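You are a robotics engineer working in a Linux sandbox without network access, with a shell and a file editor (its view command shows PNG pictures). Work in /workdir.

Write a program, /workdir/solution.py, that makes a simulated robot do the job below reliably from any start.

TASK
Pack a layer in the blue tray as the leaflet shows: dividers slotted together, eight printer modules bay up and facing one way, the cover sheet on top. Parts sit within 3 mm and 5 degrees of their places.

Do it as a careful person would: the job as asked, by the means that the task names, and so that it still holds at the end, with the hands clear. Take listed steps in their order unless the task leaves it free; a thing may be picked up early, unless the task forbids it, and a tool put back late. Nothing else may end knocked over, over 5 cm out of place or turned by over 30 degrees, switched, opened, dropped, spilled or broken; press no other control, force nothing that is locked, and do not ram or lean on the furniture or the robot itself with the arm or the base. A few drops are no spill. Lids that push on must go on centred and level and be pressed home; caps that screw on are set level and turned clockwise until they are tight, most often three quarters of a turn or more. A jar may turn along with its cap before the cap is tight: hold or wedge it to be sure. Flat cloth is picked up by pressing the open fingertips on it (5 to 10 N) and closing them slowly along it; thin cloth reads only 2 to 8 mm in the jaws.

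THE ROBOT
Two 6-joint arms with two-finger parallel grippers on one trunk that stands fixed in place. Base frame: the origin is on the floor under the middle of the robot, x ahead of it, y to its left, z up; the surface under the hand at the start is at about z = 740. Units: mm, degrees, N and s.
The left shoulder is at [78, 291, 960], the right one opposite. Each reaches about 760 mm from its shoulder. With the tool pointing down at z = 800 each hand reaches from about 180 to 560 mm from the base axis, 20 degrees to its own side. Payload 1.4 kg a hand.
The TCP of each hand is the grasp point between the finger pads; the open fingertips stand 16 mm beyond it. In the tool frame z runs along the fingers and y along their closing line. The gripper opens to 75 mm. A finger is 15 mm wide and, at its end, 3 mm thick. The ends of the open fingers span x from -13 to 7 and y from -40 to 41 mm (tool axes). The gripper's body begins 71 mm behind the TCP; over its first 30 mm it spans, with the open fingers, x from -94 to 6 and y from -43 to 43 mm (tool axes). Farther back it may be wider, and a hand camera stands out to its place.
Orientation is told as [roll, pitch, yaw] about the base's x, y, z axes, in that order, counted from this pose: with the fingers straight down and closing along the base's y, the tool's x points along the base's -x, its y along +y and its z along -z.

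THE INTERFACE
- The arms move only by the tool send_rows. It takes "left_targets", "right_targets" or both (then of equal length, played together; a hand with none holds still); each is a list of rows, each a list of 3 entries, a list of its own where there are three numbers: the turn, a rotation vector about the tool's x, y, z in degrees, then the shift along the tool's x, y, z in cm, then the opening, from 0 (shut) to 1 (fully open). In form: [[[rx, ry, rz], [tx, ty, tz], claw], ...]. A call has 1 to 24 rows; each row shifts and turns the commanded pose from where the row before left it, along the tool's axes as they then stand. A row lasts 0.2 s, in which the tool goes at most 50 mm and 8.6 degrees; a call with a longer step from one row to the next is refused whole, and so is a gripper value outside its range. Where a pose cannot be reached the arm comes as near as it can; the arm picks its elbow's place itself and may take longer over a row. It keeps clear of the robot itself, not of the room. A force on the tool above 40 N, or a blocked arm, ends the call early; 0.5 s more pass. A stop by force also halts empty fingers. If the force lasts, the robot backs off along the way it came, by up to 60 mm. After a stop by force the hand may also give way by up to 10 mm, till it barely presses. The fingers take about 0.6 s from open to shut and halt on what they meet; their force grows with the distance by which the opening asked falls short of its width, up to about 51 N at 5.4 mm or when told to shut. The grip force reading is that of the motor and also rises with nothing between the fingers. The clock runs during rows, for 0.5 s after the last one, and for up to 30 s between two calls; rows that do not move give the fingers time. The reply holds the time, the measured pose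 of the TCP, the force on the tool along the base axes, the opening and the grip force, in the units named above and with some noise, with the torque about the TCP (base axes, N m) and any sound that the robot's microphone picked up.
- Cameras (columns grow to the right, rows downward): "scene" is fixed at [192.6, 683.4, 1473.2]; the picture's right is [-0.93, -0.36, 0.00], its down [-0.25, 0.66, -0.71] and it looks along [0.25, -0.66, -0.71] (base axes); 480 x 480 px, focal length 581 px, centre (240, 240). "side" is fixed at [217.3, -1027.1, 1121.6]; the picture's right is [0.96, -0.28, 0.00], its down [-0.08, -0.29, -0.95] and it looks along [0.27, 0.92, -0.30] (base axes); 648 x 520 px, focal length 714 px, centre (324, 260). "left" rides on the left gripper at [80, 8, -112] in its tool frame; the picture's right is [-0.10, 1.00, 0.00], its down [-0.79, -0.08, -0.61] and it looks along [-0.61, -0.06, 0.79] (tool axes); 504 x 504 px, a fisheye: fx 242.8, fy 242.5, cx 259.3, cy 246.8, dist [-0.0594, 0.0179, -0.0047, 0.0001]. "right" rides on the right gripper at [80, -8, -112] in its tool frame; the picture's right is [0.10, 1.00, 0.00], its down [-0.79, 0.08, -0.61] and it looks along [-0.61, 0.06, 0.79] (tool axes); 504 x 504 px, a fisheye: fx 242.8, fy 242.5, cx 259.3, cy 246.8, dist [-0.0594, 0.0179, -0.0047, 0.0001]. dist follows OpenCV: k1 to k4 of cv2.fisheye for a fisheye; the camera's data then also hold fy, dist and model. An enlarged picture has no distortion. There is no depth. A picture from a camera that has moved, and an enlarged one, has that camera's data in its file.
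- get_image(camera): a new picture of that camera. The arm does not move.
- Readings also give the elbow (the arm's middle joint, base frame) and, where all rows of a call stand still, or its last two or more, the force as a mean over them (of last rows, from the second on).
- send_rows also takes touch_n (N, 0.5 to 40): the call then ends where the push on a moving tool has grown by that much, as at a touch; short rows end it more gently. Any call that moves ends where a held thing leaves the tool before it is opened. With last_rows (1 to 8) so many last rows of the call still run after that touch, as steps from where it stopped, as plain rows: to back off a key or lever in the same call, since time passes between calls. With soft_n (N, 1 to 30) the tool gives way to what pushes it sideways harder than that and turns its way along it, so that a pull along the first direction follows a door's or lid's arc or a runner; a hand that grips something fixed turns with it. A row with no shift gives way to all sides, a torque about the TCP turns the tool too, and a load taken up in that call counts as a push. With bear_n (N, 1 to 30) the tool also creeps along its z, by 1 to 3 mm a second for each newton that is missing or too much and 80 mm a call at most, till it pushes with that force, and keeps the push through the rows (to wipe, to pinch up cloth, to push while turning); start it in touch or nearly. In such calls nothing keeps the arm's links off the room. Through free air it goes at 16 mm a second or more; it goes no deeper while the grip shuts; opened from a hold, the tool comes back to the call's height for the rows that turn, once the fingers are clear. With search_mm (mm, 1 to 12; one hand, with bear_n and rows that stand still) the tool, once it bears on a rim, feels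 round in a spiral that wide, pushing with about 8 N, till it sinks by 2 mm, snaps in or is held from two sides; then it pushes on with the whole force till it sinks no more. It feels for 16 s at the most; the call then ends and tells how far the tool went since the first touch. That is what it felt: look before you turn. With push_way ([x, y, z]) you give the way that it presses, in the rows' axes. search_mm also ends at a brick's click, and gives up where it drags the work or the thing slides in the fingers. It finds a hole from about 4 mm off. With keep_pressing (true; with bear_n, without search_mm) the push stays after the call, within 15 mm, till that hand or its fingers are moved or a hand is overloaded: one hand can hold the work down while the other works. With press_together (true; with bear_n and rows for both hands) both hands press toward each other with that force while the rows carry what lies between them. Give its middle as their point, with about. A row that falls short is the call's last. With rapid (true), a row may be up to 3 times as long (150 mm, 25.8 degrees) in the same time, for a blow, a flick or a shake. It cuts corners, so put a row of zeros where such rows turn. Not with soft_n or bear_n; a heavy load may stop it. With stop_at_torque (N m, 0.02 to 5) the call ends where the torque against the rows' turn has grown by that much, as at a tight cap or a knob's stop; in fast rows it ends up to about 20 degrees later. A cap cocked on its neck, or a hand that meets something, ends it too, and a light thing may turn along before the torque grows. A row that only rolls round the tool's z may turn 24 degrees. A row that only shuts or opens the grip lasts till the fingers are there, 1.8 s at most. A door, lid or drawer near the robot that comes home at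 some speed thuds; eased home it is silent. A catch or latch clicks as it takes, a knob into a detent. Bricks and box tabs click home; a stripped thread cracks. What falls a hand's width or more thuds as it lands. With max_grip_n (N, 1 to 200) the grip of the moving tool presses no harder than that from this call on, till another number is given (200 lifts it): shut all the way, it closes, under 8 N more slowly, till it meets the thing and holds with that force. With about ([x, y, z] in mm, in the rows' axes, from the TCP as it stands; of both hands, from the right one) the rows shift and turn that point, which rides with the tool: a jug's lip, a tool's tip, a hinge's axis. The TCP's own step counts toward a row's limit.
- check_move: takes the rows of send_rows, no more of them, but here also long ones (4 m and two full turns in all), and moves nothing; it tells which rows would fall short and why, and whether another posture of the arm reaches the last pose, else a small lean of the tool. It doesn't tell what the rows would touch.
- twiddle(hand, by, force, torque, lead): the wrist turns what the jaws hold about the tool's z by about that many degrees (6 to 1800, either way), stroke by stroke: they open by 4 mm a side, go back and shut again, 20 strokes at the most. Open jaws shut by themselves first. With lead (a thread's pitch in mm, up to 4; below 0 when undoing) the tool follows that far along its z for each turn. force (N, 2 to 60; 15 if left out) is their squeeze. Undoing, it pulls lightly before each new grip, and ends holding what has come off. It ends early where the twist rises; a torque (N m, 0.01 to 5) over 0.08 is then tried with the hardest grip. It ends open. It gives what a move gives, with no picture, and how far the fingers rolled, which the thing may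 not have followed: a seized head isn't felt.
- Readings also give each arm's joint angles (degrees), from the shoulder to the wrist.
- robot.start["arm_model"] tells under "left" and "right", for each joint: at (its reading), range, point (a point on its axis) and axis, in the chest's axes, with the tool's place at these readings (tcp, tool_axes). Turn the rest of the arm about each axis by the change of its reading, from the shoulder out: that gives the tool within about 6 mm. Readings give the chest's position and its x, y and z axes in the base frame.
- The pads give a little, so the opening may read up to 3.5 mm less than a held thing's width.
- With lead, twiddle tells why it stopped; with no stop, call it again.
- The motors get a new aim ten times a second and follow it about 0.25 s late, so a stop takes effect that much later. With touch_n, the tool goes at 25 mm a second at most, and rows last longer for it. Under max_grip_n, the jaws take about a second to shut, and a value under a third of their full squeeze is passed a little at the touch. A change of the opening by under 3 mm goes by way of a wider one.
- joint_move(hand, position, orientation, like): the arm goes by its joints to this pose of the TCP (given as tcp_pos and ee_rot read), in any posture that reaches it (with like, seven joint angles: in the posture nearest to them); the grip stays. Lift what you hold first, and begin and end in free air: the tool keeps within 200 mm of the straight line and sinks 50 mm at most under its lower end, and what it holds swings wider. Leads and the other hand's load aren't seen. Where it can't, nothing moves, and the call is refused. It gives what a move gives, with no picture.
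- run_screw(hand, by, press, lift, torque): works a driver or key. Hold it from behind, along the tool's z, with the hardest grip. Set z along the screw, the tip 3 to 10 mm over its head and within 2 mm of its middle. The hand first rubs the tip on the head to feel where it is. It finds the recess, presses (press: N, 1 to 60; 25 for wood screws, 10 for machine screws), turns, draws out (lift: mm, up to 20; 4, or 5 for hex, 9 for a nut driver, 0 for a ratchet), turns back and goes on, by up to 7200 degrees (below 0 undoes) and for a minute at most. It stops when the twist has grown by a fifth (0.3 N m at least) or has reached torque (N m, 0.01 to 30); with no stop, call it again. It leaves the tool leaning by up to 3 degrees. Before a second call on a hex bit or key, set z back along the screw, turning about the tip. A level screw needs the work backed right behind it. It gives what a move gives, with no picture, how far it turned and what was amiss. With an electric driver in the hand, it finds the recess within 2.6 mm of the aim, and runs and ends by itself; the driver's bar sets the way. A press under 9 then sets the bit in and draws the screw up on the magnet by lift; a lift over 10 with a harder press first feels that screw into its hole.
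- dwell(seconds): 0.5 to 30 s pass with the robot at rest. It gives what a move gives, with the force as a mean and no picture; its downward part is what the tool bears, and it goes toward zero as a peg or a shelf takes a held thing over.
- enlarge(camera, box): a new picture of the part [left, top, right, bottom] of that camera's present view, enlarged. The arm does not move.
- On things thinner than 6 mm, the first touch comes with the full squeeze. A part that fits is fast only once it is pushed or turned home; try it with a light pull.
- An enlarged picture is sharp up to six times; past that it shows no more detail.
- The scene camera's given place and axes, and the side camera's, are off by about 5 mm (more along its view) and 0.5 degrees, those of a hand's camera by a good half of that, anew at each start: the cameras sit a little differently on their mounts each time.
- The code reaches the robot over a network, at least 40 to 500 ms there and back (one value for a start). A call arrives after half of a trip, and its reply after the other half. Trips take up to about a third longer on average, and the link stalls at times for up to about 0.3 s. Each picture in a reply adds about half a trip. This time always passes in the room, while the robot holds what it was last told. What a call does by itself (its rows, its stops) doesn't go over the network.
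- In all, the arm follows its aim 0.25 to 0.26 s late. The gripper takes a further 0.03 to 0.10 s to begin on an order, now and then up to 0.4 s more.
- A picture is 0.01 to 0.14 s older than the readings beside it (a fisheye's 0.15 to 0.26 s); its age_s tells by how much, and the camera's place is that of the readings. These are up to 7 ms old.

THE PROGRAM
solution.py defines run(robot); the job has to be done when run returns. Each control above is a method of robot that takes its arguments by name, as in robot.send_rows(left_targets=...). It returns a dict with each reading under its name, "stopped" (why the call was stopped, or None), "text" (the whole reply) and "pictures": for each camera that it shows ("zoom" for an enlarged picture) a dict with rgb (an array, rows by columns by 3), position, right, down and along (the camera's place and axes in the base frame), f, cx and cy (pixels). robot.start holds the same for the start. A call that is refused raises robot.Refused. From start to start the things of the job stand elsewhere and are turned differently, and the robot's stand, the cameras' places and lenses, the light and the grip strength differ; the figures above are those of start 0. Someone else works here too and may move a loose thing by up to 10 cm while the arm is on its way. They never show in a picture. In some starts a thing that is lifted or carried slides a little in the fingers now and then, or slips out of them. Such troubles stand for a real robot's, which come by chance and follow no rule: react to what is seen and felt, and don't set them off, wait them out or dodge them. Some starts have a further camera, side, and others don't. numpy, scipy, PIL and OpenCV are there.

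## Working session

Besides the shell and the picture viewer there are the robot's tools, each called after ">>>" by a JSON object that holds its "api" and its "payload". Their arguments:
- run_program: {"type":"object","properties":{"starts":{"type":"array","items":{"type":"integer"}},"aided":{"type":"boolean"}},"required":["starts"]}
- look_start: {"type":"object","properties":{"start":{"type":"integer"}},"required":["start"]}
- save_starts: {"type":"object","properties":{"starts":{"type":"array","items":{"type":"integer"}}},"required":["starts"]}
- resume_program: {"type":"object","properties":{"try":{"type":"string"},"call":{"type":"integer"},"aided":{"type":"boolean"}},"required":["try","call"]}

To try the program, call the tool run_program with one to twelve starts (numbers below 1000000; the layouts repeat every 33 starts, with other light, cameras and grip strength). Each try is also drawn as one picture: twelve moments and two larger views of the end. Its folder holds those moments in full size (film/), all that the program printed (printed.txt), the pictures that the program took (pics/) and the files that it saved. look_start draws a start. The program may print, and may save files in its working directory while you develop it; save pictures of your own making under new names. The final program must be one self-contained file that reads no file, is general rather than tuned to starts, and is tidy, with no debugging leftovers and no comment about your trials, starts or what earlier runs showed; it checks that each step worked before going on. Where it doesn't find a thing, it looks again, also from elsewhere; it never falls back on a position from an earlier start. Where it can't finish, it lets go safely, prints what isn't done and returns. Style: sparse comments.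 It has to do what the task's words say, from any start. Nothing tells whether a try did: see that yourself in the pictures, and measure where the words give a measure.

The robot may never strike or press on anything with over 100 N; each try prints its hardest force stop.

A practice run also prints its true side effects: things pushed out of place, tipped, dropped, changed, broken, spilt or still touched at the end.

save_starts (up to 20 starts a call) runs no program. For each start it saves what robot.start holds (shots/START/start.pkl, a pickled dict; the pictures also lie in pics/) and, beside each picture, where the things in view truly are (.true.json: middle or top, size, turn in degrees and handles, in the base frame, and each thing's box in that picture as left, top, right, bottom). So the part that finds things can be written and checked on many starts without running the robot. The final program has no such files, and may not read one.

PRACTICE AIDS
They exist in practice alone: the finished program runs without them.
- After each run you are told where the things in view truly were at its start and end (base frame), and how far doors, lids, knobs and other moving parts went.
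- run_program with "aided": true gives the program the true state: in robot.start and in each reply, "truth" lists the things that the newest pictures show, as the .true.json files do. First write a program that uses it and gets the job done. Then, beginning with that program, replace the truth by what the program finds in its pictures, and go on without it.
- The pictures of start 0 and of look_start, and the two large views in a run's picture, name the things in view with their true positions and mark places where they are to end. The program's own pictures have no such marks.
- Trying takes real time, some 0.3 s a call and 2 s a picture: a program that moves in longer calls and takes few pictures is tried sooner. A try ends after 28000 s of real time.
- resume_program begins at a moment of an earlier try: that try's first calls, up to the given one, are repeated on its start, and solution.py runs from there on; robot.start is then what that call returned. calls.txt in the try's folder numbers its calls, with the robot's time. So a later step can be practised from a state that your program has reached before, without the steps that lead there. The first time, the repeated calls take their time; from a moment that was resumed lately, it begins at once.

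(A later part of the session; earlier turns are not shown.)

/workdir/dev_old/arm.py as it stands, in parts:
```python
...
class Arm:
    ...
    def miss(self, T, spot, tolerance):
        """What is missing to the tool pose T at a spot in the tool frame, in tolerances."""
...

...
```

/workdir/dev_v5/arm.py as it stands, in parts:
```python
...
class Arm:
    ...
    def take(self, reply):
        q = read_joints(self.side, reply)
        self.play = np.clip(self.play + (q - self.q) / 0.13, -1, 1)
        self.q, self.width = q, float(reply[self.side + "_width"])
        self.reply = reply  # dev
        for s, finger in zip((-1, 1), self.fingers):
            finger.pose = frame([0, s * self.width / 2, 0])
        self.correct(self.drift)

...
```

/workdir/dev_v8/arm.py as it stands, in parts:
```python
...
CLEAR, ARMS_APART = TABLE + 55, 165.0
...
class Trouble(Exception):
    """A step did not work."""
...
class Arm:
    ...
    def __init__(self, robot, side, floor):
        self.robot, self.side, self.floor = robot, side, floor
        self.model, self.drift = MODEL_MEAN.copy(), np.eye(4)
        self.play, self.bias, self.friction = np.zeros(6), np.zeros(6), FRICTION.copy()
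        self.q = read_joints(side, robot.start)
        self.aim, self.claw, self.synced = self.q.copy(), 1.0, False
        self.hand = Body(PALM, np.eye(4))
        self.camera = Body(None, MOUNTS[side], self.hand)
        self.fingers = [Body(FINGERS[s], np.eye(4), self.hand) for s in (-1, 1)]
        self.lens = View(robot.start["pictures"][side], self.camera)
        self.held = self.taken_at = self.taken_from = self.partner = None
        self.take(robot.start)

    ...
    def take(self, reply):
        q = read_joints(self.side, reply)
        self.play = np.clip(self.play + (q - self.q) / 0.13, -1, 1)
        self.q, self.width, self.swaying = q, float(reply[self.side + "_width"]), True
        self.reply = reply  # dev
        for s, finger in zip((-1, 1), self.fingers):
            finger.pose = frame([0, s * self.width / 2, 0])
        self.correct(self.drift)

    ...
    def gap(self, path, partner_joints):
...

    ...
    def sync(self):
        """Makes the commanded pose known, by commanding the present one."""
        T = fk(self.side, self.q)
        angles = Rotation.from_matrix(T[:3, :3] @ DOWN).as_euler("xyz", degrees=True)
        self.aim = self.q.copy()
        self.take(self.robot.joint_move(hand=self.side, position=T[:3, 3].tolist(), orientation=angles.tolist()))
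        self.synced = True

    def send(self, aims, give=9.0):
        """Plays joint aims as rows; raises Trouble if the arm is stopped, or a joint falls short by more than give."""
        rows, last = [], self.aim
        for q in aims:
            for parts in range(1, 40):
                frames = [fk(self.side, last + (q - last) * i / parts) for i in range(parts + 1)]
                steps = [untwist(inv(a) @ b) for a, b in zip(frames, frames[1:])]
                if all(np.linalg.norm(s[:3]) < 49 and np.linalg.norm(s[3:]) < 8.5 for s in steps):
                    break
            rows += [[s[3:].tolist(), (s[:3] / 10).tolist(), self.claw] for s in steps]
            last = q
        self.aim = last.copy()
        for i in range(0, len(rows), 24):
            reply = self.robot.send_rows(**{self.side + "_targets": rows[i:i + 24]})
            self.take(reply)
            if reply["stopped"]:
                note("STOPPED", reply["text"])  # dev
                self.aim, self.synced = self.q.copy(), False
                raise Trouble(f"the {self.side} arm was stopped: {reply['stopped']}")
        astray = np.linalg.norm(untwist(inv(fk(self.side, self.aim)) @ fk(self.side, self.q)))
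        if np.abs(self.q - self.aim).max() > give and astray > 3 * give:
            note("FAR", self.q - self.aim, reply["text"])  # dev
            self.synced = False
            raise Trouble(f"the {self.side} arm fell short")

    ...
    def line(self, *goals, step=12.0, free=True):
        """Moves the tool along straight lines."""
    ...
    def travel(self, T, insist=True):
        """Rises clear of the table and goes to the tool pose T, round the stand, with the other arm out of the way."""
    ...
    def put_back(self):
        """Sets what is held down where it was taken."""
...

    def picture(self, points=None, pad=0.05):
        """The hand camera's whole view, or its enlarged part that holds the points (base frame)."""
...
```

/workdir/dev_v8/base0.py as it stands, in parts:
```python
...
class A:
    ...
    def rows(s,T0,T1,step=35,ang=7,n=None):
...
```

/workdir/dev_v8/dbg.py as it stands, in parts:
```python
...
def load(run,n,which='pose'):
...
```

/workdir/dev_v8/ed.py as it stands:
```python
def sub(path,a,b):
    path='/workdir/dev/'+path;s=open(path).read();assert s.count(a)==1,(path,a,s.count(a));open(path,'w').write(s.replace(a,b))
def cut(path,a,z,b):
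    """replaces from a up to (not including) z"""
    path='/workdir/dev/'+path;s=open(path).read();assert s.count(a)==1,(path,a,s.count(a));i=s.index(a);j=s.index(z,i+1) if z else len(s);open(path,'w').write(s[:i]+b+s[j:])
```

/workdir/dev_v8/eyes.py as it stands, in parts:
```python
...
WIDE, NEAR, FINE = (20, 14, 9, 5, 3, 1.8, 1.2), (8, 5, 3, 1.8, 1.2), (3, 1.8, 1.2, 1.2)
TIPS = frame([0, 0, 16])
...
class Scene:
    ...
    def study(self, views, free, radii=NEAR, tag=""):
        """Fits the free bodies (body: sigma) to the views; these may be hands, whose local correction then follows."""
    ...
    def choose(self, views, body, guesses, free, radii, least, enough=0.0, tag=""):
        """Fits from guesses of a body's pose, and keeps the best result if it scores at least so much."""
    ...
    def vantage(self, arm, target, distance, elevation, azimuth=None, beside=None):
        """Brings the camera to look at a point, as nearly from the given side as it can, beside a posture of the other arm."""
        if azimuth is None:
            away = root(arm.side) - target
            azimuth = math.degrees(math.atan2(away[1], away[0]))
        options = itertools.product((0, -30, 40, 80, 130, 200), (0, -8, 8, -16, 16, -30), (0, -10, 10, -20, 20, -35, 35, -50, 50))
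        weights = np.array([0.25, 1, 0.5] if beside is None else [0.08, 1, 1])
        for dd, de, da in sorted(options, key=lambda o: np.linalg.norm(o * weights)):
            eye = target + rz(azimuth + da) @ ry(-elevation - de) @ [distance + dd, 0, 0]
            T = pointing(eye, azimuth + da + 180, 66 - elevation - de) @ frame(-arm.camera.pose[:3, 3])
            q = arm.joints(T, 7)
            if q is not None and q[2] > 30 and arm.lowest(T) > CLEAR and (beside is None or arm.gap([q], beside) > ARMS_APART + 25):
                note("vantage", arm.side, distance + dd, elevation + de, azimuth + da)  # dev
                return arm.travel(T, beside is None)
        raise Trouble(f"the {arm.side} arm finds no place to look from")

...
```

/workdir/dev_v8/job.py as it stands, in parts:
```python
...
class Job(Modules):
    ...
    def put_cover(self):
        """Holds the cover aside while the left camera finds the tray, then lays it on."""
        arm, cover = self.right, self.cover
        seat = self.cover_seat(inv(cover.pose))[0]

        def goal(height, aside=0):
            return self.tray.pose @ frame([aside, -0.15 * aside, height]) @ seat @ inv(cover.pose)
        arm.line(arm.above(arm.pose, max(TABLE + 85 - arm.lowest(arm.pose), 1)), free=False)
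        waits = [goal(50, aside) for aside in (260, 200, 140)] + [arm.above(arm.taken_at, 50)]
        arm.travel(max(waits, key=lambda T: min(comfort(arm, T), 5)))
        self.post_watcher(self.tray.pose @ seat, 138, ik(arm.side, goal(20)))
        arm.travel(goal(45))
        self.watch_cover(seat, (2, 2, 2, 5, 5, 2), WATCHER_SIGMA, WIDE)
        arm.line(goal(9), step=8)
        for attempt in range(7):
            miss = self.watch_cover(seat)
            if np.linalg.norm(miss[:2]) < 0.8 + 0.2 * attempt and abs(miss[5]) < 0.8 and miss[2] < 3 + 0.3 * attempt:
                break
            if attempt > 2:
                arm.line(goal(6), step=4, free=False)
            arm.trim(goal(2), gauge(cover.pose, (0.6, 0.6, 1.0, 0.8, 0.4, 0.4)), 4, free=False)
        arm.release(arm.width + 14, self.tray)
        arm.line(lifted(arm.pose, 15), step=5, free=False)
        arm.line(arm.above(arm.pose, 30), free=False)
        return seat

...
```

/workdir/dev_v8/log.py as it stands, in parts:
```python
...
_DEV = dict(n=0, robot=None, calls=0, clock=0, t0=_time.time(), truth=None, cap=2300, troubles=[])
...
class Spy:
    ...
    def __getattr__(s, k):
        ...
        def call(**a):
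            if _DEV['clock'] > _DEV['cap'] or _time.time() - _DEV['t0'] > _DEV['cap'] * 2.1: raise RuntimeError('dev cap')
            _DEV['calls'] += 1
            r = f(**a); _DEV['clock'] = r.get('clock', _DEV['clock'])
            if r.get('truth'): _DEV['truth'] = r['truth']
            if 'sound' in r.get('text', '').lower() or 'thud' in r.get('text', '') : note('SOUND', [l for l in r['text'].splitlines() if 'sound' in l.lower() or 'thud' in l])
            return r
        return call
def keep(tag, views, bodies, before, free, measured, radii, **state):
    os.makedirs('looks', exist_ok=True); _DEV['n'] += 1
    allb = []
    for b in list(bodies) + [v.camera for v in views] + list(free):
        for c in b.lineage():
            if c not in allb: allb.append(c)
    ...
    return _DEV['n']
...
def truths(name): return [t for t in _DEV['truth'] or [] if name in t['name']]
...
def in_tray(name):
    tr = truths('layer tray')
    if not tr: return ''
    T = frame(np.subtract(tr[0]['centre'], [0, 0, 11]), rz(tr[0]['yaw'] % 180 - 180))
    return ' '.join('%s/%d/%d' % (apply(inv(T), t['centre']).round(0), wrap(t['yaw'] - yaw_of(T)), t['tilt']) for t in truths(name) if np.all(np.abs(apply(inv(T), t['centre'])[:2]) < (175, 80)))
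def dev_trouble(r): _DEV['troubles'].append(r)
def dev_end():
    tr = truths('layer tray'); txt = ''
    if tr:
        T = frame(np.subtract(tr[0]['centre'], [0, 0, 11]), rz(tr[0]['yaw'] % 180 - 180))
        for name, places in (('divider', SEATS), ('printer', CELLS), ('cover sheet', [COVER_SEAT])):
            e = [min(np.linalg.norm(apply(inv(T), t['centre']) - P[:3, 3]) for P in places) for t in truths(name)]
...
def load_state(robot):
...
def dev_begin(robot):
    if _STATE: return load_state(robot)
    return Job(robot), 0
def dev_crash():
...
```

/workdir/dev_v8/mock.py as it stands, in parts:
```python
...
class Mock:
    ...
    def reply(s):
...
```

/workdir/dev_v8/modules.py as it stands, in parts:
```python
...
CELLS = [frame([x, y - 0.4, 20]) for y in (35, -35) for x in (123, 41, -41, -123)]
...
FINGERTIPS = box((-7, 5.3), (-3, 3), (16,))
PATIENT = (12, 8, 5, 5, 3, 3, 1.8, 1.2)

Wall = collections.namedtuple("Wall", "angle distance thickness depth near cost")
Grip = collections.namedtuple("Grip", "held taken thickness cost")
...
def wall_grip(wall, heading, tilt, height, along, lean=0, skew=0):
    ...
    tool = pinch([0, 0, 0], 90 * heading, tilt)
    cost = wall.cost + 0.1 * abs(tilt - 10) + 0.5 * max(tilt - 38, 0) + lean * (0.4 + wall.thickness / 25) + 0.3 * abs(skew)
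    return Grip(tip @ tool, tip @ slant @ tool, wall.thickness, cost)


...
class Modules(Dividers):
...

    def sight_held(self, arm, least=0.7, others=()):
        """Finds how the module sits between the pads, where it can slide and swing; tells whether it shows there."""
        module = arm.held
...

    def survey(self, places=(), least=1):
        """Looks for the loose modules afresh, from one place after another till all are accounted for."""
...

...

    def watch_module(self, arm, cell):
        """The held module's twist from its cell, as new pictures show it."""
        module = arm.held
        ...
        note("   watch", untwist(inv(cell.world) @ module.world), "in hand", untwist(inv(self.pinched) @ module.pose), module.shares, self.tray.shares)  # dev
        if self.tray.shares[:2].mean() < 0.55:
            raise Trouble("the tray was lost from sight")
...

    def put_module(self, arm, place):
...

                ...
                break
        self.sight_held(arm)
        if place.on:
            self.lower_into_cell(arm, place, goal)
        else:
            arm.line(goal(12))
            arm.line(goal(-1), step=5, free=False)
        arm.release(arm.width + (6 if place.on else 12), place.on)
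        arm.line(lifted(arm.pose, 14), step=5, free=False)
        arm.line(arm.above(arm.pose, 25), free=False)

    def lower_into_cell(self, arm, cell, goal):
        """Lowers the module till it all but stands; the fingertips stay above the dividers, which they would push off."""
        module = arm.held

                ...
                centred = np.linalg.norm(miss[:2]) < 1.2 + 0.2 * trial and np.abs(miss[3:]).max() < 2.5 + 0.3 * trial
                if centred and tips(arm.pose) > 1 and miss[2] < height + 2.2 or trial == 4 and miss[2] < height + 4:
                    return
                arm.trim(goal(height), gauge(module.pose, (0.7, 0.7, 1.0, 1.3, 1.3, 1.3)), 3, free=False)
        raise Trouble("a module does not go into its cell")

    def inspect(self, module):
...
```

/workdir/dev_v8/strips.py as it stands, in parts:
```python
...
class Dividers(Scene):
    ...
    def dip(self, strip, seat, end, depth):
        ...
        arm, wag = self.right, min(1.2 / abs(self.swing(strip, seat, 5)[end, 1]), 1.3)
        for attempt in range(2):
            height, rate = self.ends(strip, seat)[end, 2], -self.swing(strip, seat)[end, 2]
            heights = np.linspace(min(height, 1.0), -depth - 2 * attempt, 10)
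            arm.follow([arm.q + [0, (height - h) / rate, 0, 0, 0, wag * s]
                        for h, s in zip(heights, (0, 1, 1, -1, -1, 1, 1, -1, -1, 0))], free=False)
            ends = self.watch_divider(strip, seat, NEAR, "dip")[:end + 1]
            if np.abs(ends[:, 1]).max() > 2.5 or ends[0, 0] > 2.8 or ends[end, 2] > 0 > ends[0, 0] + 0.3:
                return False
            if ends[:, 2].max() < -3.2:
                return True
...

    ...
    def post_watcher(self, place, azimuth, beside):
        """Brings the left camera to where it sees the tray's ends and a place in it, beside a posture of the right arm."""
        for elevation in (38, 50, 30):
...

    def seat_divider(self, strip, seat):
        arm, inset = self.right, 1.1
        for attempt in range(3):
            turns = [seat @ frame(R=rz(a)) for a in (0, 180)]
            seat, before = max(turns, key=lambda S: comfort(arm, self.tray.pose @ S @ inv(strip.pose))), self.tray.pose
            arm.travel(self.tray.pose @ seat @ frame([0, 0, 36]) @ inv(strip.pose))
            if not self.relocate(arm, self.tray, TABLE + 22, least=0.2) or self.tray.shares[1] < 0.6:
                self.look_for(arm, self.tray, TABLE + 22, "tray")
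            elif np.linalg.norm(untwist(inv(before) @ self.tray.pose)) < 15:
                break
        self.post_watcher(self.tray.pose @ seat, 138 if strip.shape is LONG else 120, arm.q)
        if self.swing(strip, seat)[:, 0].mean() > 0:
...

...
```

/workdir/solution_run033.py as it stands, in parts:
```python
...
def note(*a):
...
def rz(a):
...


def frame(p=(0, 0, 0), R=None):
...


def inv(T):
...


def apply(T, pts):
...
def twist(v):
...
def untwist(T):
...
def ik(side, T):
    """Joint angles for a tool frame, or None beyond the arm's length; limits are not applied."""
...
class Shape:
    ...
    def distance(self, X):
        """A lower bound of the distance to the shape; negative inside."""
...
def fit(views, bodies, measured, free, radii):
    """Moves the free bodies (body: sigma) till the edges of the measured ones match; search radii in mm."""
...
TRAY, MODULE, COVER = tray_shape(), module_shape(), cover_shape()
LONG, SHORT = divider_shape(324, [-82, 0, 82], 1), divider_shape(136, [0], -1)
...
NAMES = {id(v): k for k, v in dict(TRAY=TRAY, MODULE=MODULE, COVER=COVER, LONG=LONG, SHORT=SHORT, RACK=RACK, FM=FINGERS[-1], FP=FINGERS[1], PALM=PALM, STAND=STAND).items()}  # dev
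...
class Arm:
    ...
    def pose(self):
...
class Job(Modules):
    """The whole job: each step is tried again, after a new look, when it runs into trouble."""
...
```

View /workdir/m.png

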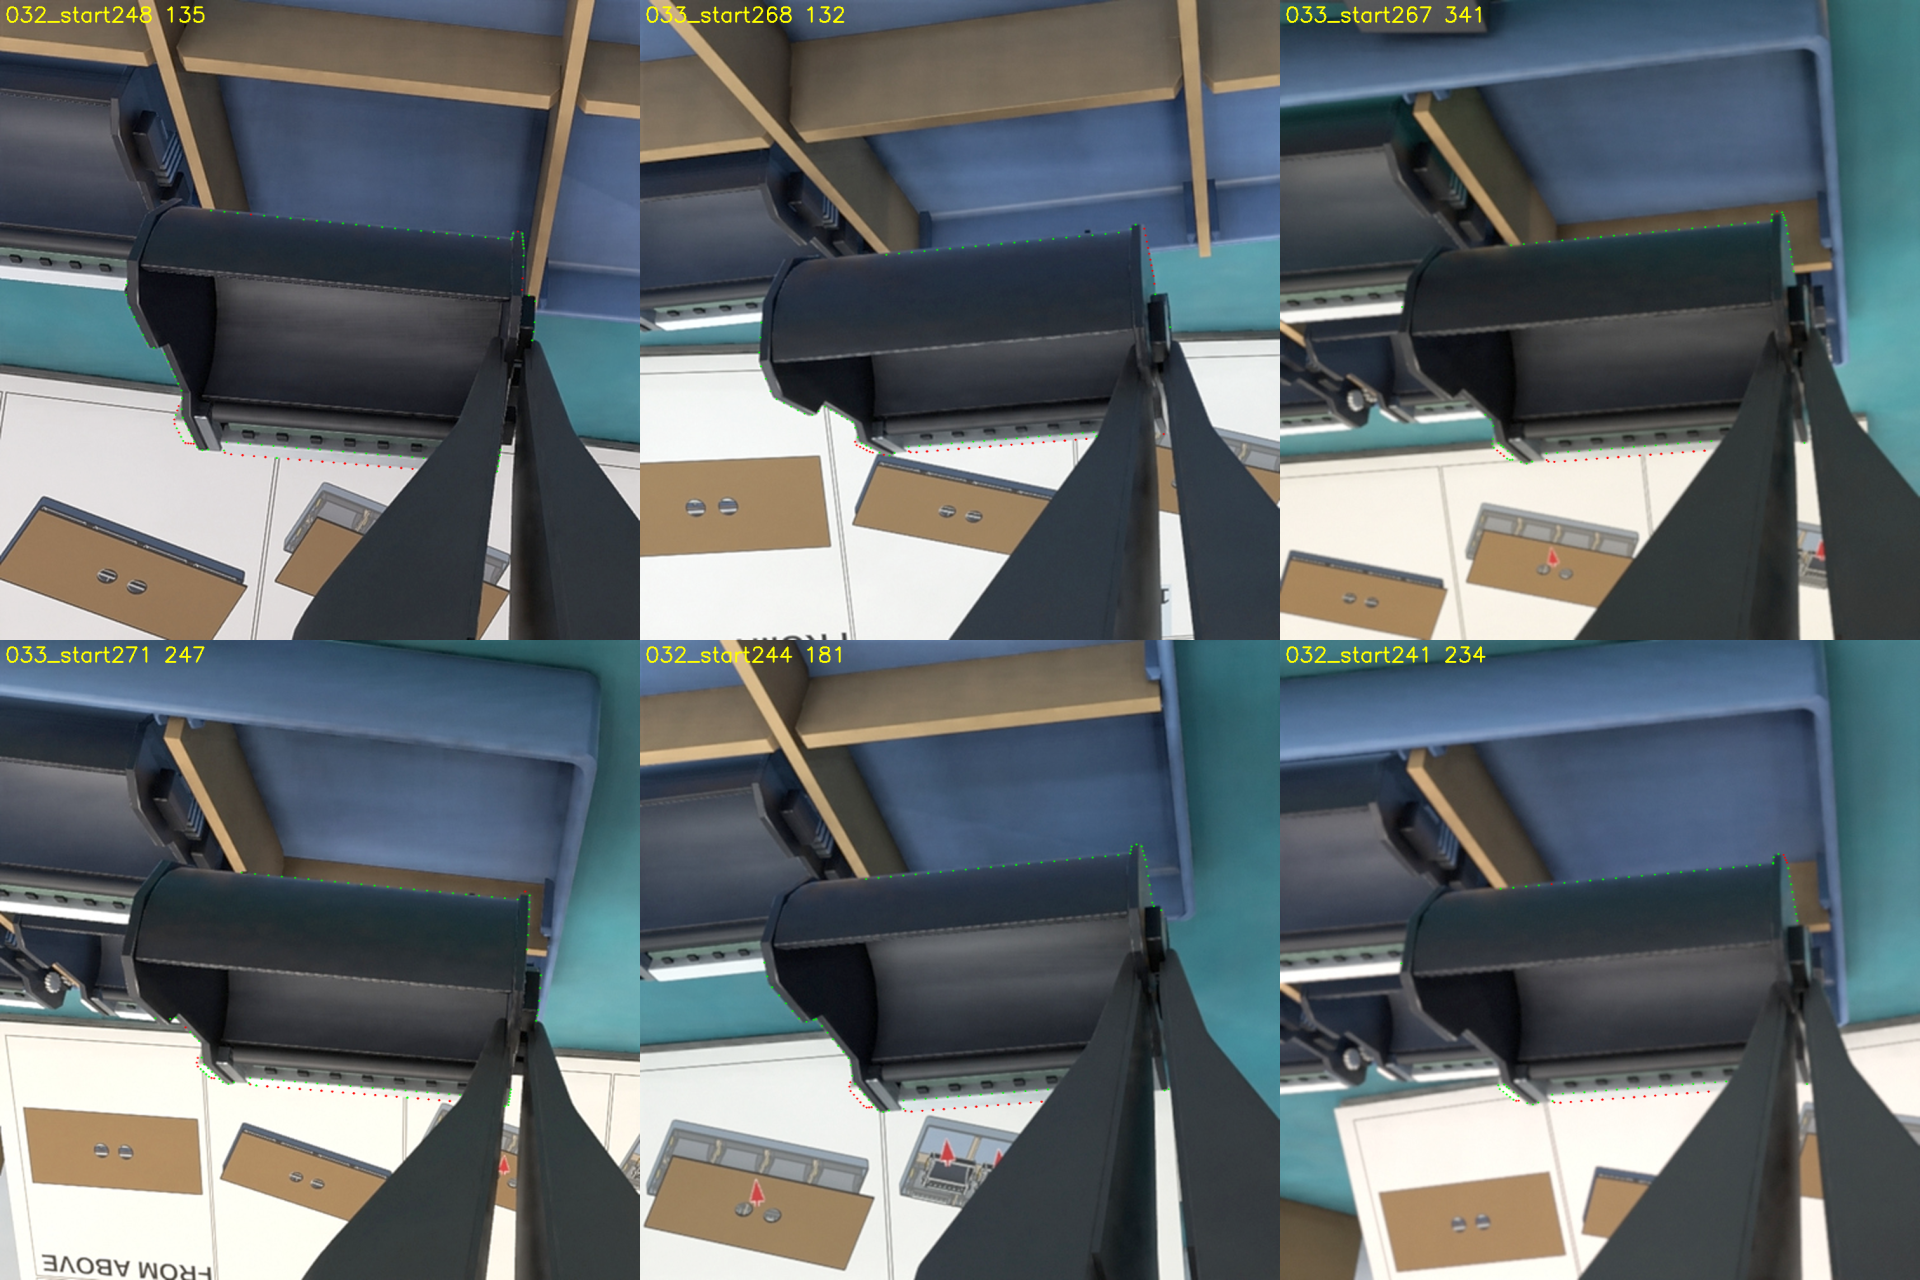

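```bash
cd /workdir; cat > dev/x27.py <<'E'
"""in-hand check at the tray: local fit from the right pose and from displaced ones"""
import sys;sys.path.insert(0,'/workdir/dev')
from dbg import *
import re,itertools
from eyes import TIPS,NEAR
part=int(sys.argv[1]);rng=np.random.default_rng(part)
def slide(x,z,s): return TIPS@twist([x,0,z,0,s,0])@inv(TIPS)
cases=[]
for f in sorted(glob.glob('runs/03[23]_start*/log.txt')):
    run=f.split('/')[1];last=None;k=0;cell=False
    for l in open(f):
        m=re.match(r'\[(\d+) \d+\] look (\d+) held',l)
        if m: last=int(m[2])
        if 'gripped' in l: k=0
        if 'MOVE' in l: cell=' cell ' in l
        m=re.match(r'\[(\d+) \d+\]\s+held \[(.*?)\] \[(.*?)\] \[(.*?)\]',l)
        if m:
            tw=np.array(m[3].split(),float);sh=np.array(m[4].split(),float);k+=1
            if k==2 and cell: cases.append((run,last,int(m[1]),np.abs(tw).max()<2.5 and np.abs(tw).max()>0))
out=[]
for run,n,call,good in cases[part::2]:
    d=load(run,n,'before');m=[b for b in d['measured'] if b.name=='MODULE'][0];before=m.pose.copy();sig=d['free'][m];R=[]
    def dist(A,B): return np.linalg.norm(apply(A,m.shape.bounds)-apply(B,m.shape.bounds),axis=1).max()
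    for k in range(6 if good else 1):
        down=(inv(m.on.world)[:3,:3]@[0,0,-1]);x,z=down[[0,2]]*rng.uniform(0,8);s=rng.uniform(-25,25)
        m.pose=start=inv(slide(x,z,s))@true if k else before
        fit(d['views'],d['drawn'],[m],{m:sig},NEAR)
        if k==0: true=m.pose.copy()
        R.append(np.r_[dist(m.pose,true),dist(m.pose,start),dist(start,true),m.shares])
    out.append((run,call,good,np.array(R)))
pickle.dump(out,open(f'/tmp/x27_{part}.pkl','wb'))
E
(OMP_NUM_THREADS=1 python dev/x27.py 0 > /tmp/a0.txt 2>&1 &); OMP_NUM_THREADS=1 python dev/x27.py 1; sleep 8; python - <<'E'
import pickle,numpy as np
np.set_printoptions(precision=2,suppress=True)
D=sum((pickle.load(open(f'/tmp/x27_{p}.pkl','rb')) for p in(0,1)),[])
print(len(D))
for run,c,g,R in D:
    r=R[0]
    if r[1]>2.5 or r[3:5].min()<0.6: print(run,c,g,r)
S=np.vstack([R[1:] for *_,R in D if len(R)>1]);sc=S[:,3:5].min(1);wrong=S[:,0]>3
print(len(S),wrong.mean())
for lo,mv,hi in((0.45,3,0.8),(0.45,4,0.8),(0.5,4,0.82),(0.45,4,0.85),(0.5,3,0.85),(0.4,4,0.85)):
    acc=(sc>lo)&(S[:,1]<mv)|(sc>hi);print(lo,mv,hi,'wrong accepted',(acc&wrong).sum(),'right accepted',(acc&~wrong).sum(),'of',(~wrong).sum())
acc=(sc>.45)&(S[:,1]<4)|(sc>.85);print(S[acc&wrong])
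E
```

```text
206
032_start237 342 True [0.   2.59 2.59 0.87 0.97 0.98]
032_start239 437 True [0.   2.51 2.51 0.91 0.99 0.97]
032_start241 436 True [0.   2.57 2.57 0.98 0.98 0.95]
033_start265 320 False [0.   8.13 8.13 0.28 0.74 0.67]
033_start268 295 True [0.   0.38 0.38 0.54 0.73 0.54]
033_start271 444 False [0.   6.39 6.39 0.8  0.89 0.89]
033_start272 409 False [0.   2.85 2.85 0.95 0.98 0.96]
033_start273 362 False [0.   3.97 3.97 0.92 0.82 0.74]
033_start274 362 False [0.   2.8  2.8  0.7  0.66 0.8 ]
033_start275 511 False [0.   6.26 6.26 0.51 0.91 0.82]
033_start278 383 True [0.   0.99 0.99 0.58 0.96 0.96]
033_start280 441 False [0.   8.22 8.22 0.31 0.78 0.69]
032_start234 662 False [0.   4.8  4.8  0.88 0.86 0.95]
032_start237 733 False [0.   6.64 6.64 0.98 0.95 0.99]
032_start239 407 True [0.   2.64 2.64 0.96 0.97 0.96]
032_start261 311 False [0.   3.89 3.89 0.92 0.99 0.99]
033_start267 628 False [0.   7.55 7.55 0.38 0.19 0.22]
033_start269 483 False [0.   3.17 3.17 0.81 0.83 0.71]
970 0.4814432989690722
0.45 3 0.8 wrong accepted 24 right accepted 372 of 503
0.45 4 0.8 wrong accepted 42 right accepted 382 of 503
0.5 4 0.82 wrong accepted 35 right accepted 363 of 503
0.45 4 0.85 wrong accepted 40 right accepted 325 of 503
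0.5 3 0.85 wrong accepted 18 right accepted 309 of 503
0.4 4 0.85 wrong accepted 53 right accepted 325 of 503
[[ 7.89  2.31  9.29  0.66  0.57  0.64]
 [16.14  2.67 16.11  0.49  0.58  0.52]
 [ 4.22 16.46 17.07  0.92  0.92  0.93]
 [ 8.7   3.05  6.67  0.56  0.85  0.86]
 [10.95  2.72 12.23  0.58  0.89  0.89]
 [11.56  2.5  12.95  0.83  0.55  0.64]
 [11.25  3.1  12.18  0.67  0.6   0.67]
 [11.14  1.88 12.36  0.61  0.81  0.77]
 [19.98  2.71 18.97  0.52  0.76  0.96]
 [ 7.77  3.78  9.5   0.64  0.79  0.89]
 [13.22  2.49 14.88  0.57  0.69  0.59]
 [15.25  3.29 15.75  0.56  0.53  0.42]
 [17.5   2.97 16.82  0.63  0.74  0.95]
 [ 9.24  3.54  8.22  0.54  0.8   0.8 ]
 [11.66  3.87 15.04  0.63  0.85  0.86]
 [12.    1.13 11.29  0.55  0.65  0.53]
 [12.53  1.53 13.04  0.69  0.72  0.61]
 [11.13  3.13 13.54  0.65  0.6   0.4 ]
 [16.72  3.95 18.4   0.7   0.78  0.74]
 [13.44  2.59 12.55  0.5   0.75  0.59]
 [11.72  1.72 12.89  0.7   0.82  0.78]
 [12.27  3.64 12.86  0.55  0.56  0.37]
 [ 6.91  3.51  7.14  0.63  0.54  0.35]
 [ 9.02  2.87 11.37  0.59  0.82  0.77]
 [ 8.52  3.09 11.43  0.46  0.67  0.46]
 [18.03  3.21 19.34  0.47  0.45  0.22]
 [13.69  3.39 16.53  0.53  0.69  0.56]
 [13.28  2.69 14.47  0.49  0.64  0.52]
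 [12.21  2.55 12.64  0.59  0.89  0.87]
 [11.03  2.98 12.16  0.59  0.72  0.7 ]
 [11.43  2.48 13.72  0.7   0.86  0.83]
 [ 9.96  2.46 10.25  0.55  0.79  0.76]
 [13.47  3.62 14.41  0.66  0.57  0.55]
 [ 9.4   3.05 10.43  0.52  0.77  0.7 ]
 [19.58  3.99 16.59  0.46  0.67  0.88]
 [ 9.03  2.69  9.59  0.45  0.76  0.7 ]
 [12.38  3.32 14.35  0.58  0.72  0.62]
 [13.43  2.98 15.86  0.51  0.47  0.25]
 [11.41  2.77 10.55  0.69  0.77  0.75]
 [10.7   3.87  7.17  0.74  0.86  0.88]]
```

```bash
cd /workdir; cat > dev/x28.py <<'E'
import glob,re,numpy as np
np.set_printoptions(precision=1,suppress=True)
n=0
for f in sorted(glob.glob('runs/0[123]*_start*/log.txt')):
    tag=None;first=False
    for l in open(f):
        m=re.match(r'\[(\d+) (\d+)\] (look \d+ (\w*)|gripped)',l)
        if m:
            tag=m[4];c=m[1]
            if m[3]=='gripped': first=True;n+=1
        m=re.match(r'\s+(LONG|SHORT|COVER) \[(.*?)\]/\d+ moved \[(.*?)\]',l)
        if m and tag in('over','cover','slid'):
            tw=np.array(m[3].split(),float)
            if (first or m[1]=='COVER') and (np.abs(tw[:2]).max()>2.5 or abs(tw[2])>3.9 or np.abs(tw[3:]).max()>2.5): print(f[5:17],c,tag,m[1],m[2],tw)
            first=False
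print(n)
E
python dev/x28.py
```

```text
019_start120 117 over LONG 0.78 0.94 0.99 [ 3.5 -0.2  1.2  0.9  0.1 -0.3]
020_start154 827 cover COVER 0.77 0.92 0.91 [-0.2  0.2 -1.2 -1.5 -7.4  0.2]
032_start253 644 cover COVER 0.77 0.91 0.9  [ 0.6 -0.1 -0.5 -4.7 -6.4 -0.2]
033_start278 531 cover COVER 0.75 0.81 0.91 [ -0.8   0.2  -1.7  -0.8 -10.8   0.5]
033_start278 546 cover COVER 0.36 0.74 0.52 [ 0.6  1.4 -0.3 -2.6 -0.1  0.2]
033_start281 686 cover COVER 0.85 0.96 0.81 [ 1.1  1.5 -4.7  0.3 -0.4 -0. ]
211
```

```bash
cd /workdir; python - <<'E'
import sys; sys.path.insert(0,'dev')
from ed import *
# readings of the idle arm
sub('arm.py','''        self.q, self.width, self.swaying = q, float(reply[self.side + "_width"]), True
''','''        self.q, self.width = q, float(reply[self.side + "_width"])
''')
sub('arm.py','''        self.aim, self.claw, self.synced = self.q.copy(), 1.0, False
''','''        self.aim, self.claw, self.synced, self.swaying = self.q.copy(), 1.0, False, False
''')
sub('arm.py','''            self.take(reply)
            if reply["stopped"]:''','''            self.take(reply)
            self.partner.take(reply)
            self.swaying = True
            if reply["stopped"]:''')
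sub('arm.py','''        self.synced = True

''','''        self.synced = self.swaying = True

''')
sub('eyes.py','''as nearly from the given side as it can, beside a posture of the other arm."""''','''as nearly from the given side as it can, beside postures of the other arm."""''')
sub('eyes.py','''(beside is None or arm.gap([q], beside) > ARMS_APART + 25)''','''(beside is None or arm.partner.gap(beside, q) > ARMS_APART + 25)''')
sub('strips.py','''beside a posture of the right arm."""''','''beside postures of the right arm."""''')
sub('strips.py','''138 if strip.shape is LONG else 120, arm.q)''','''138 if strip.shape is LONG else 120, [arm.q])''')
sub('job.py','''138, ik(arm.side, goal(20)))
        arm.travel(goal(45))''','''138, [ik(arm.side, goal(height)) for height in (45, 0)])
        arm.travel(goal(45), insist=False)''')
cut('modules.py','    def sight_held(self','    def survey(','''    def fit_held(self, arm):
        """Follows a small slide of the module between the pads; returns the view and the sigma of such a slide."""
        module = arm.held
        view, across = arm.picture(module.corners, 0.12), np.abs(module.pose[1, :3])
        module.shaded, between_pads = False, np.r_[4 - 3.5 * across, 3 + 4 * across]
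        self.study([view], {module: between_pads}, NEAR, "held")
        self.pinched = module.pose
        return view, between_pads

    def held_fast(self, arm):
        """Whether the module shows in the fingers about as it did, or else beyond doubt."""
        module, start, before = arm.held, arm.held.pose, arm.held.corners
        self.fit_held(arm)
        note("   held", apply(inv(module.pose), TIPS[:3, 3]), untwist(inv(start) @ module.pose), module.shares)  # dev
        if module.score > (0.45 if np.linalg.norm(module.corners - before, axis=1).max() < 3 else 0.78):
            return True
        module.pose = start
        return False

    def sight_held(self, arm, least=0.7, others=()):
        """Finds, over the open table, how the module has slid and swung in the fingers; tells whether it shows there."""
        module, start = arm.held, arm.held.pose
        view, between_pads = self.fit_held(arm)
        slides = [TIPS @ twist([x, 0, z, 0, swing, 0]) @ inv(TIPS) @ start for x, z, swing in SLIDES]
        if module.score < 0.4:
            module.pose = start
        for guesses, sigma, radii in ((slides, between_pads, NEAR), ([start, *others], (5, 5, 5, 9, 9, 9), PATIENT)):
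            if module.score < 0.68:
                self.choose([view], module, guesses, {module: sigma}, radii, max(module.score + 0.12, least), 0.8, "slid")
        note("   held", apply(inv(module.pose), TIPS[:3, 3]), untwist(inv(start) @ module.pose), module.shares)  # dev
        return module.score > 0.5 and MODULE.distance(apply(inv(module.pose), [[0, 0, 13]]))[0] < 5

''')
sub('modules.py','''PATIENT = (12, 8, 5, 5, 3, 3, 1.8, 1.2)
''','''PATIENT = (12, 8, 5, 5, 3, 3, 1.8, 1.2)
SLIDES = [(0, 4, 0), (0, 0, 16), (0, 0, -16), (0, 6, 20), (0, 6, -20), (4, 0, 0), (-4, 0, 0), (9, 0, 0), (-9, 0, 0)]
''')
sub('modules.py','''        if self.tray.shares[:2].mean() < 0.55:''','''        if self.tray.shares[1] < 0.5:''')
sub('modules.py','''        self.sight_held(arm)
        if place.on:
            self.lower_into_cell(arm, place, goal)
        else:
            arm.line(goal(12))''','''        if place.on is None:
            self.sight_held(arm)
            arm.line(goal(12))''')
sub('modules.py','''            arm.line(goal(-1), step=5, free=False)
''','''            arm.line(goal(-1), step=5, free=False)
        elif not self.lower_into_cell(arm, place, goal):
            self.snags.append(inv(arm.taken_at))
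            arm.put_back()
            raise Trouble("a module has to be taken anew")
''')
sub('modules.py','''        for attempt in range(3):
            arm.line(goal(28), step=8, free=not attempt)
            if attempt:
                self.sight_held(arm)
                self.watch_module(arm, cell)
''','''        for attempt in range(2):
            if attempt:
                arm.line(goal(28), step=8, free=False)
            if not self.held_fast(arm):
                return False
            if attempt:
                self.watch_module(arm, cell)
            arm.line(goal(28), step=8)
''')
sub('modules.py','''or trial == 4 and miss[2] < height + 4:
                    return
''','''or trial == 4 and miss[2] < height + 4:
                    return True
''')
sub('modules.py','''        raise Trouble("a module does not go into its cell")
''','''        return False
''')
sub('modules.py','''        """Lowers the module till it all but stands; the fingertips stay above the dividers, which they would push off."""''','''        """Tries to lower the module till it all but stands; the fingertips stay above the dividers, which they would push off."""''')
sub('modules.py','0.5 * max(tilt - 38, 0)','1.0 * max(tilt - 38, 0)')
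E
grep -n "pinched" dev/*.py | grep -v '^dev/x'; grep -h "   watch" runs/03[23]_start*/log.txt | python -c "
import sys,re,numpy as np
A=np.array([[float(x) for x in re.findall(r'\[([^\[\]]*)\]',l)[-1].split()] for l in sys.stdin]);print(len(A));i=np.argsort(A[:,1]);print(A[i[:14]]);i=np.argsort(A[:,0]);print(A[i[:10]])"; sed -n '/def put_module/,/def inspect/p' dev/modules.py
```

```text
dev/modules.py:14:# A module's side plates, head and lip: the way each faces, how low it is pinched for a cell, how far off its middle at most.
dev/modules.py:66:        self.pinched, self.snags = None, []
dev/modules.py:147:        self.pinched = module.pose
dev/modules.py:372:        module.pose, module.shaded = self.pinched, module.world[2, 3] < TABLE + 36
dev/modules.py:374:        note("   watch", untwist(inv(cell.world) @ module.world), "in hand", untwist(inv(self.pinched) @ module.pose), module.shares, self.tray.shares)  # dev
477
[[0.89 0.46 0.7 ]
 [0.85 0.48 0.7 ]
 [0.88 0.49 0.7 ]
 [0.8  0.5  0.88]
 [0.89 0.51 0.96]
 [0.9  0.53 0.96]
 [0.78 0.54 0.89]
 [0.82 0.54 0.96]
 [0.76 0.56 0.87]
 [0.79 0.58 0.92]
 [0.2  0.62 0.69]
 [0.8  0.64 0.93]
 [0.78 0.65 0.88]
 [0.56 0.65 0.71]]
[[0.16 0.66 0.73]
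 [0.2  0.62 0.69]
 [0.3  0.88 0.84]
 [0.32 0.9  0.84]
 [0.32 0.9  0.84]
 [0.32 0.86 0.8 ]
 [0.39 0.85 0.8 ]
 [0.4  0.93 0.97]
 [0.42 0.81 0.81]
 [0.45 0.94 0.98]]
    def put_module(self, arm, place):
        module = arm.held

        def goal(height):
            return place.world @ frame([0, 0, height]) @ inv(module.pose)
        for attempt in range(3):
            arm.travel(arm.above(goal(0)))
            if not place.on or self.find_tray(arm):
                break
        if place.on is None:
            self.sight_held(arm)
            arm.line(goal(12))
            arm.line(goal(-1), step=5, free=False)
        elif not self.lower_into_cell(arm, place, goal):
            self.snags.append(inv(arm.taken_at))
            arm.put_back()
            raise Trouble("a module has to be taken anew")
        arm.release(arm.width + (6 if place.on else 12), place.on)
        arm.line(lifted(arm.pose, 14), step=5, free=False)
        arm.line(arm.above(arm.pose, 25), free=False)

    def lower_into_cell(self, arm, cell, goal):
        """Tries to lower the module till it all but stands; the fingertips stay above the dividers, which they would push off."""
        module = arm.held

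        def tips(T):
            return apply(inv(self.tray.pose) @ T, FINGERTIPS)[:, 2].min() - (SEAT + 11)
        for attempt in range(2):
            if attempt:
                arm.line(goal(28), step=8, free=False)
            if not self.held_fast(arm):
                return False
            if attempt:
                self.watch_module(arm, cell)
            arm.line(goal(28), step=8)
            arm.trim(goal(28), gauge(module.pose, (1.2, 1.2, 3, 1.2, 1.2, 1.2)), 3)
            height = max(2.4 - tips(goal(0)), 1.5)
            arm.line(goal(height + 1), step=6, free=False)
            for trial in range(5):
                miss = self.watch_module(arm, cell)
                if miss[2] > height + 8:
                    break
                note("   tips", tips(arm.pose), height)  # dev
                centred = np.linalg.norm(miss[:2]) < 1.2 + 0.2 * trial and np.abs(miss[3:]).max() < 2.5 + 0.3 * trial
                if centred and tips(arm.pose) > 1 and miss[2] < height + 2.2 or trial == 4 and miss[2] < height + 4:
                    return True
                arm.trim(goal(height), gauge(module.pose, (0.7, 0.7, 1.0, 1.3, 1.3, 1.3)), 3, free=False)
        return False

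    def inspect(self, module):
```

```bash
cd /workdir; python - <<'E'
import sys; sys.path.insert(0,'dev')
from ed import *
sub('modules.py','''        if self.tray.shares[1] < 0.5:''','''        if self.tray.shares.mean() < 0.45:''')
sub('modules.py','''        self.pinched = module.pose
''','')
sub('modules.py','''        self.pinched, self.snags = None, []''','''        self.snags = []''')
sub('modules.py','''    def watch_module(self, arm, cell):
        """The held module's twist from its cell, as new pictures show it."""''','''    def watch_module(self, arm, cell, pinched):
        """The held module's twist from its cell, as new pictures show it, starting from its pose as pinched."""''')
sub('modules.py','''module.shaded = self.pinched,''','''module.shaded = pinched,''')
sub('modules.py','''inv(self.pinched)''','''inv(pinched)''')
sub('modules.py','''            if attempt:
                self.watch_module(arm, cell)
''','''            pinched = module.pose
            if attempt:
                self.watch_module(arm, cell, pinched)
''')
sub('modules.py','''miss = self.watch_module(arm, cell)''','''miss = self.watch_module(arm, cell, pinched)''')
sub('log.py','''            r = f(**a); _DEV['clock']''','''            r = forced(f, a) if k == 'send_rows' and _DROPS else f(**a); _DEV['clock']''')
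sub('log.py','''def keep(''','''_DROPS = {}
def forced(f, a):
    """practice only: lets go of what is carried, to try the recovery"""
    job = _DEV.get('job'); (key, rows), = a.items(); arm = job and getattr(job, key[:-8])
    if not arm or not arm.held: return f(**a)
    rng = _DEV.setdefault('rng', np.random.default_rng(int(abs(_DEV['start']['left_tcp_pos'][0] * 1000 + _DEV['start']['right_tcp_pos'][1] * 77))))
    if _DEV.get('grasp') is not arm.taken_at:
        name = NAMES[id(arm.held.shape)]; p, most, span = _DROPS.get(name, (0, 0, (0, 1))); done = _DEV.setdefault('dropped', {})
        _DEV['grasp'] = arm.taken_at; _DEV['drop'] = _DEV['clock'] + rng.uniform(*span) if rng.random() < p and done.get(name, 0) < most else 1e9
    k = max(int((_DEV['drop'] - _DEV['clock']) / 0.2), 0)
    if k >= len(rows): return f(**a)
    name = NAMES[id(arm.held.shape)]; _DEV['dropped'][name] = _DEV['dropped'].get(name, 0) + 1; _DEV['drop'] = 1e9; still = [[0, 0, 0], [0, 0, 0]]
    f(**{key: rows[:k] + [r[:2] + [(arm.width + 14) / 75] for r in (rows[k:] + [still, still])[:3]]})
    r = dict(f(**{key: [still + [0.0]]})); _DEV['calls'] += 1; r['stopped'] = 'forced drop'; r['text'] = 'forced drop'
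    note('FORCED', name, arm.side, arm.pose[:3, 3]); return r
def keep(''')
sub('log.py','''    if _STATE: return load_state(robot)
    return Job(robot), 0''','''    job, i = load_state(robot) if _STATE else (Job(robot), 0)
    _DEV['job'] = job
    return job, i''')
sub('log.py','''        T = frame(np.subtract(tr[0]['centre'], [0, 0, 11]), rz(tr[0]['yaw'] % 180 - 180))
        for name, places''','''        y0 = tr[0]['yaw'] % 180 - 180; ds = [t for t in truths('divider') if np.linalg.norm(np.subtract(t['centre'], tr[0]['centre'])) < 90]
        y0 += np.clip(np.mean([0] + [(t['yaw'] - y0 + 45) % 90 - 45 for t in ds]), -0.5, 0.5)
        T = frame(np.subtract(tr[0]['centre'], [0, 0, 11]), rz(y0))
        for name, places''')
sub('log.py','''('printer', CELLS)''','''('printer', [frame([0, 0.4, 0]) @ c for c in CELLS])''')
open('dev/x29.py','w').write('''_DROPS.update(MODULE=(0.3, 3, (2.5, 9)), COVER=(0.6, 1, (2.5, 8)))
_DEV['cap'] = 2000
''')
E
python build.py extra=x29; python dev/lint.py | grep -v "unused local"; (OMP_NUM_THREADS=1 timeout 500 python -u dev/mock.py 0 6 > /tmp/mock0.txt 2>&1 &) ; OMP_NUM_THREADS=1 timeout 500 python -u dev/mock.py 14 8 2>&1 | tail;  sleep 120; cat /tmp/mock0.txt; grep -h -E "STEP|TROUBLE|FORCED" runs/mock_start0/log.txt runs/mock_start14/log.txt | grep -v checking
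```

```text
unused def _T
unused def __getattr__
unused global _T
unused global NONE
self attrs not stored {'reach', 'cell', 'middle'}
stored never loaded {'reply'}
t 127 wall 105 troubles 0 
time 127.00000000000082
Not done (no module can be brought to its cell): module 8, checking the modules, checking module 1, checking module 2, checking module 3, checking module 4, checking module 5, checking module 6, checking module 7, checking module 8, the cover
t 165 wall 123 troubles 9 
time 165.39999999999915
[0 0] STEP finding the tray
[40 54] STEP finding the modules
[57 63] STEP finding the cover
[59 66] STEP finding the dividers
[61 69] STEP reaching the tray
[61 69] STEP module 7
[92 93] TROUBLE fill_cell (6,) a module was missed
[122 133] STEP module 8
[134 149] FORCED MODULE left [713.2  174.45 834.79]
[134 151] TROUBLE fill_cell (7,) the left arm was stopped: forced drop
[146 162] TROUBLE fill_cell (7,) no module can be brought to its cell
[146 162] TROUBLE fill_cell (7,) no module can be brought to its cell
[146 162] TROUBLE fill_cell (7,) no module can be brought to its cell
[146 162] TROUBLE fill_cell (7,) no module can be brought to its cell
[146 162] TROUBLE fill_cell (7,) no module can be brought to its cell
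[146 162] TROUBLE fill_cell (7,) no module can be brought to its cell
[146 162] TROUBLE fill_cell (7,) no module can be brought to its cell
[0 0] STEP finding the tray
[40 58] STEP finding the modules
[60 70] STEP finding the cover
[62 73] STEP finding the dividers
[64 76] STEP reaching the tray
[85 84] STEP the cover
```

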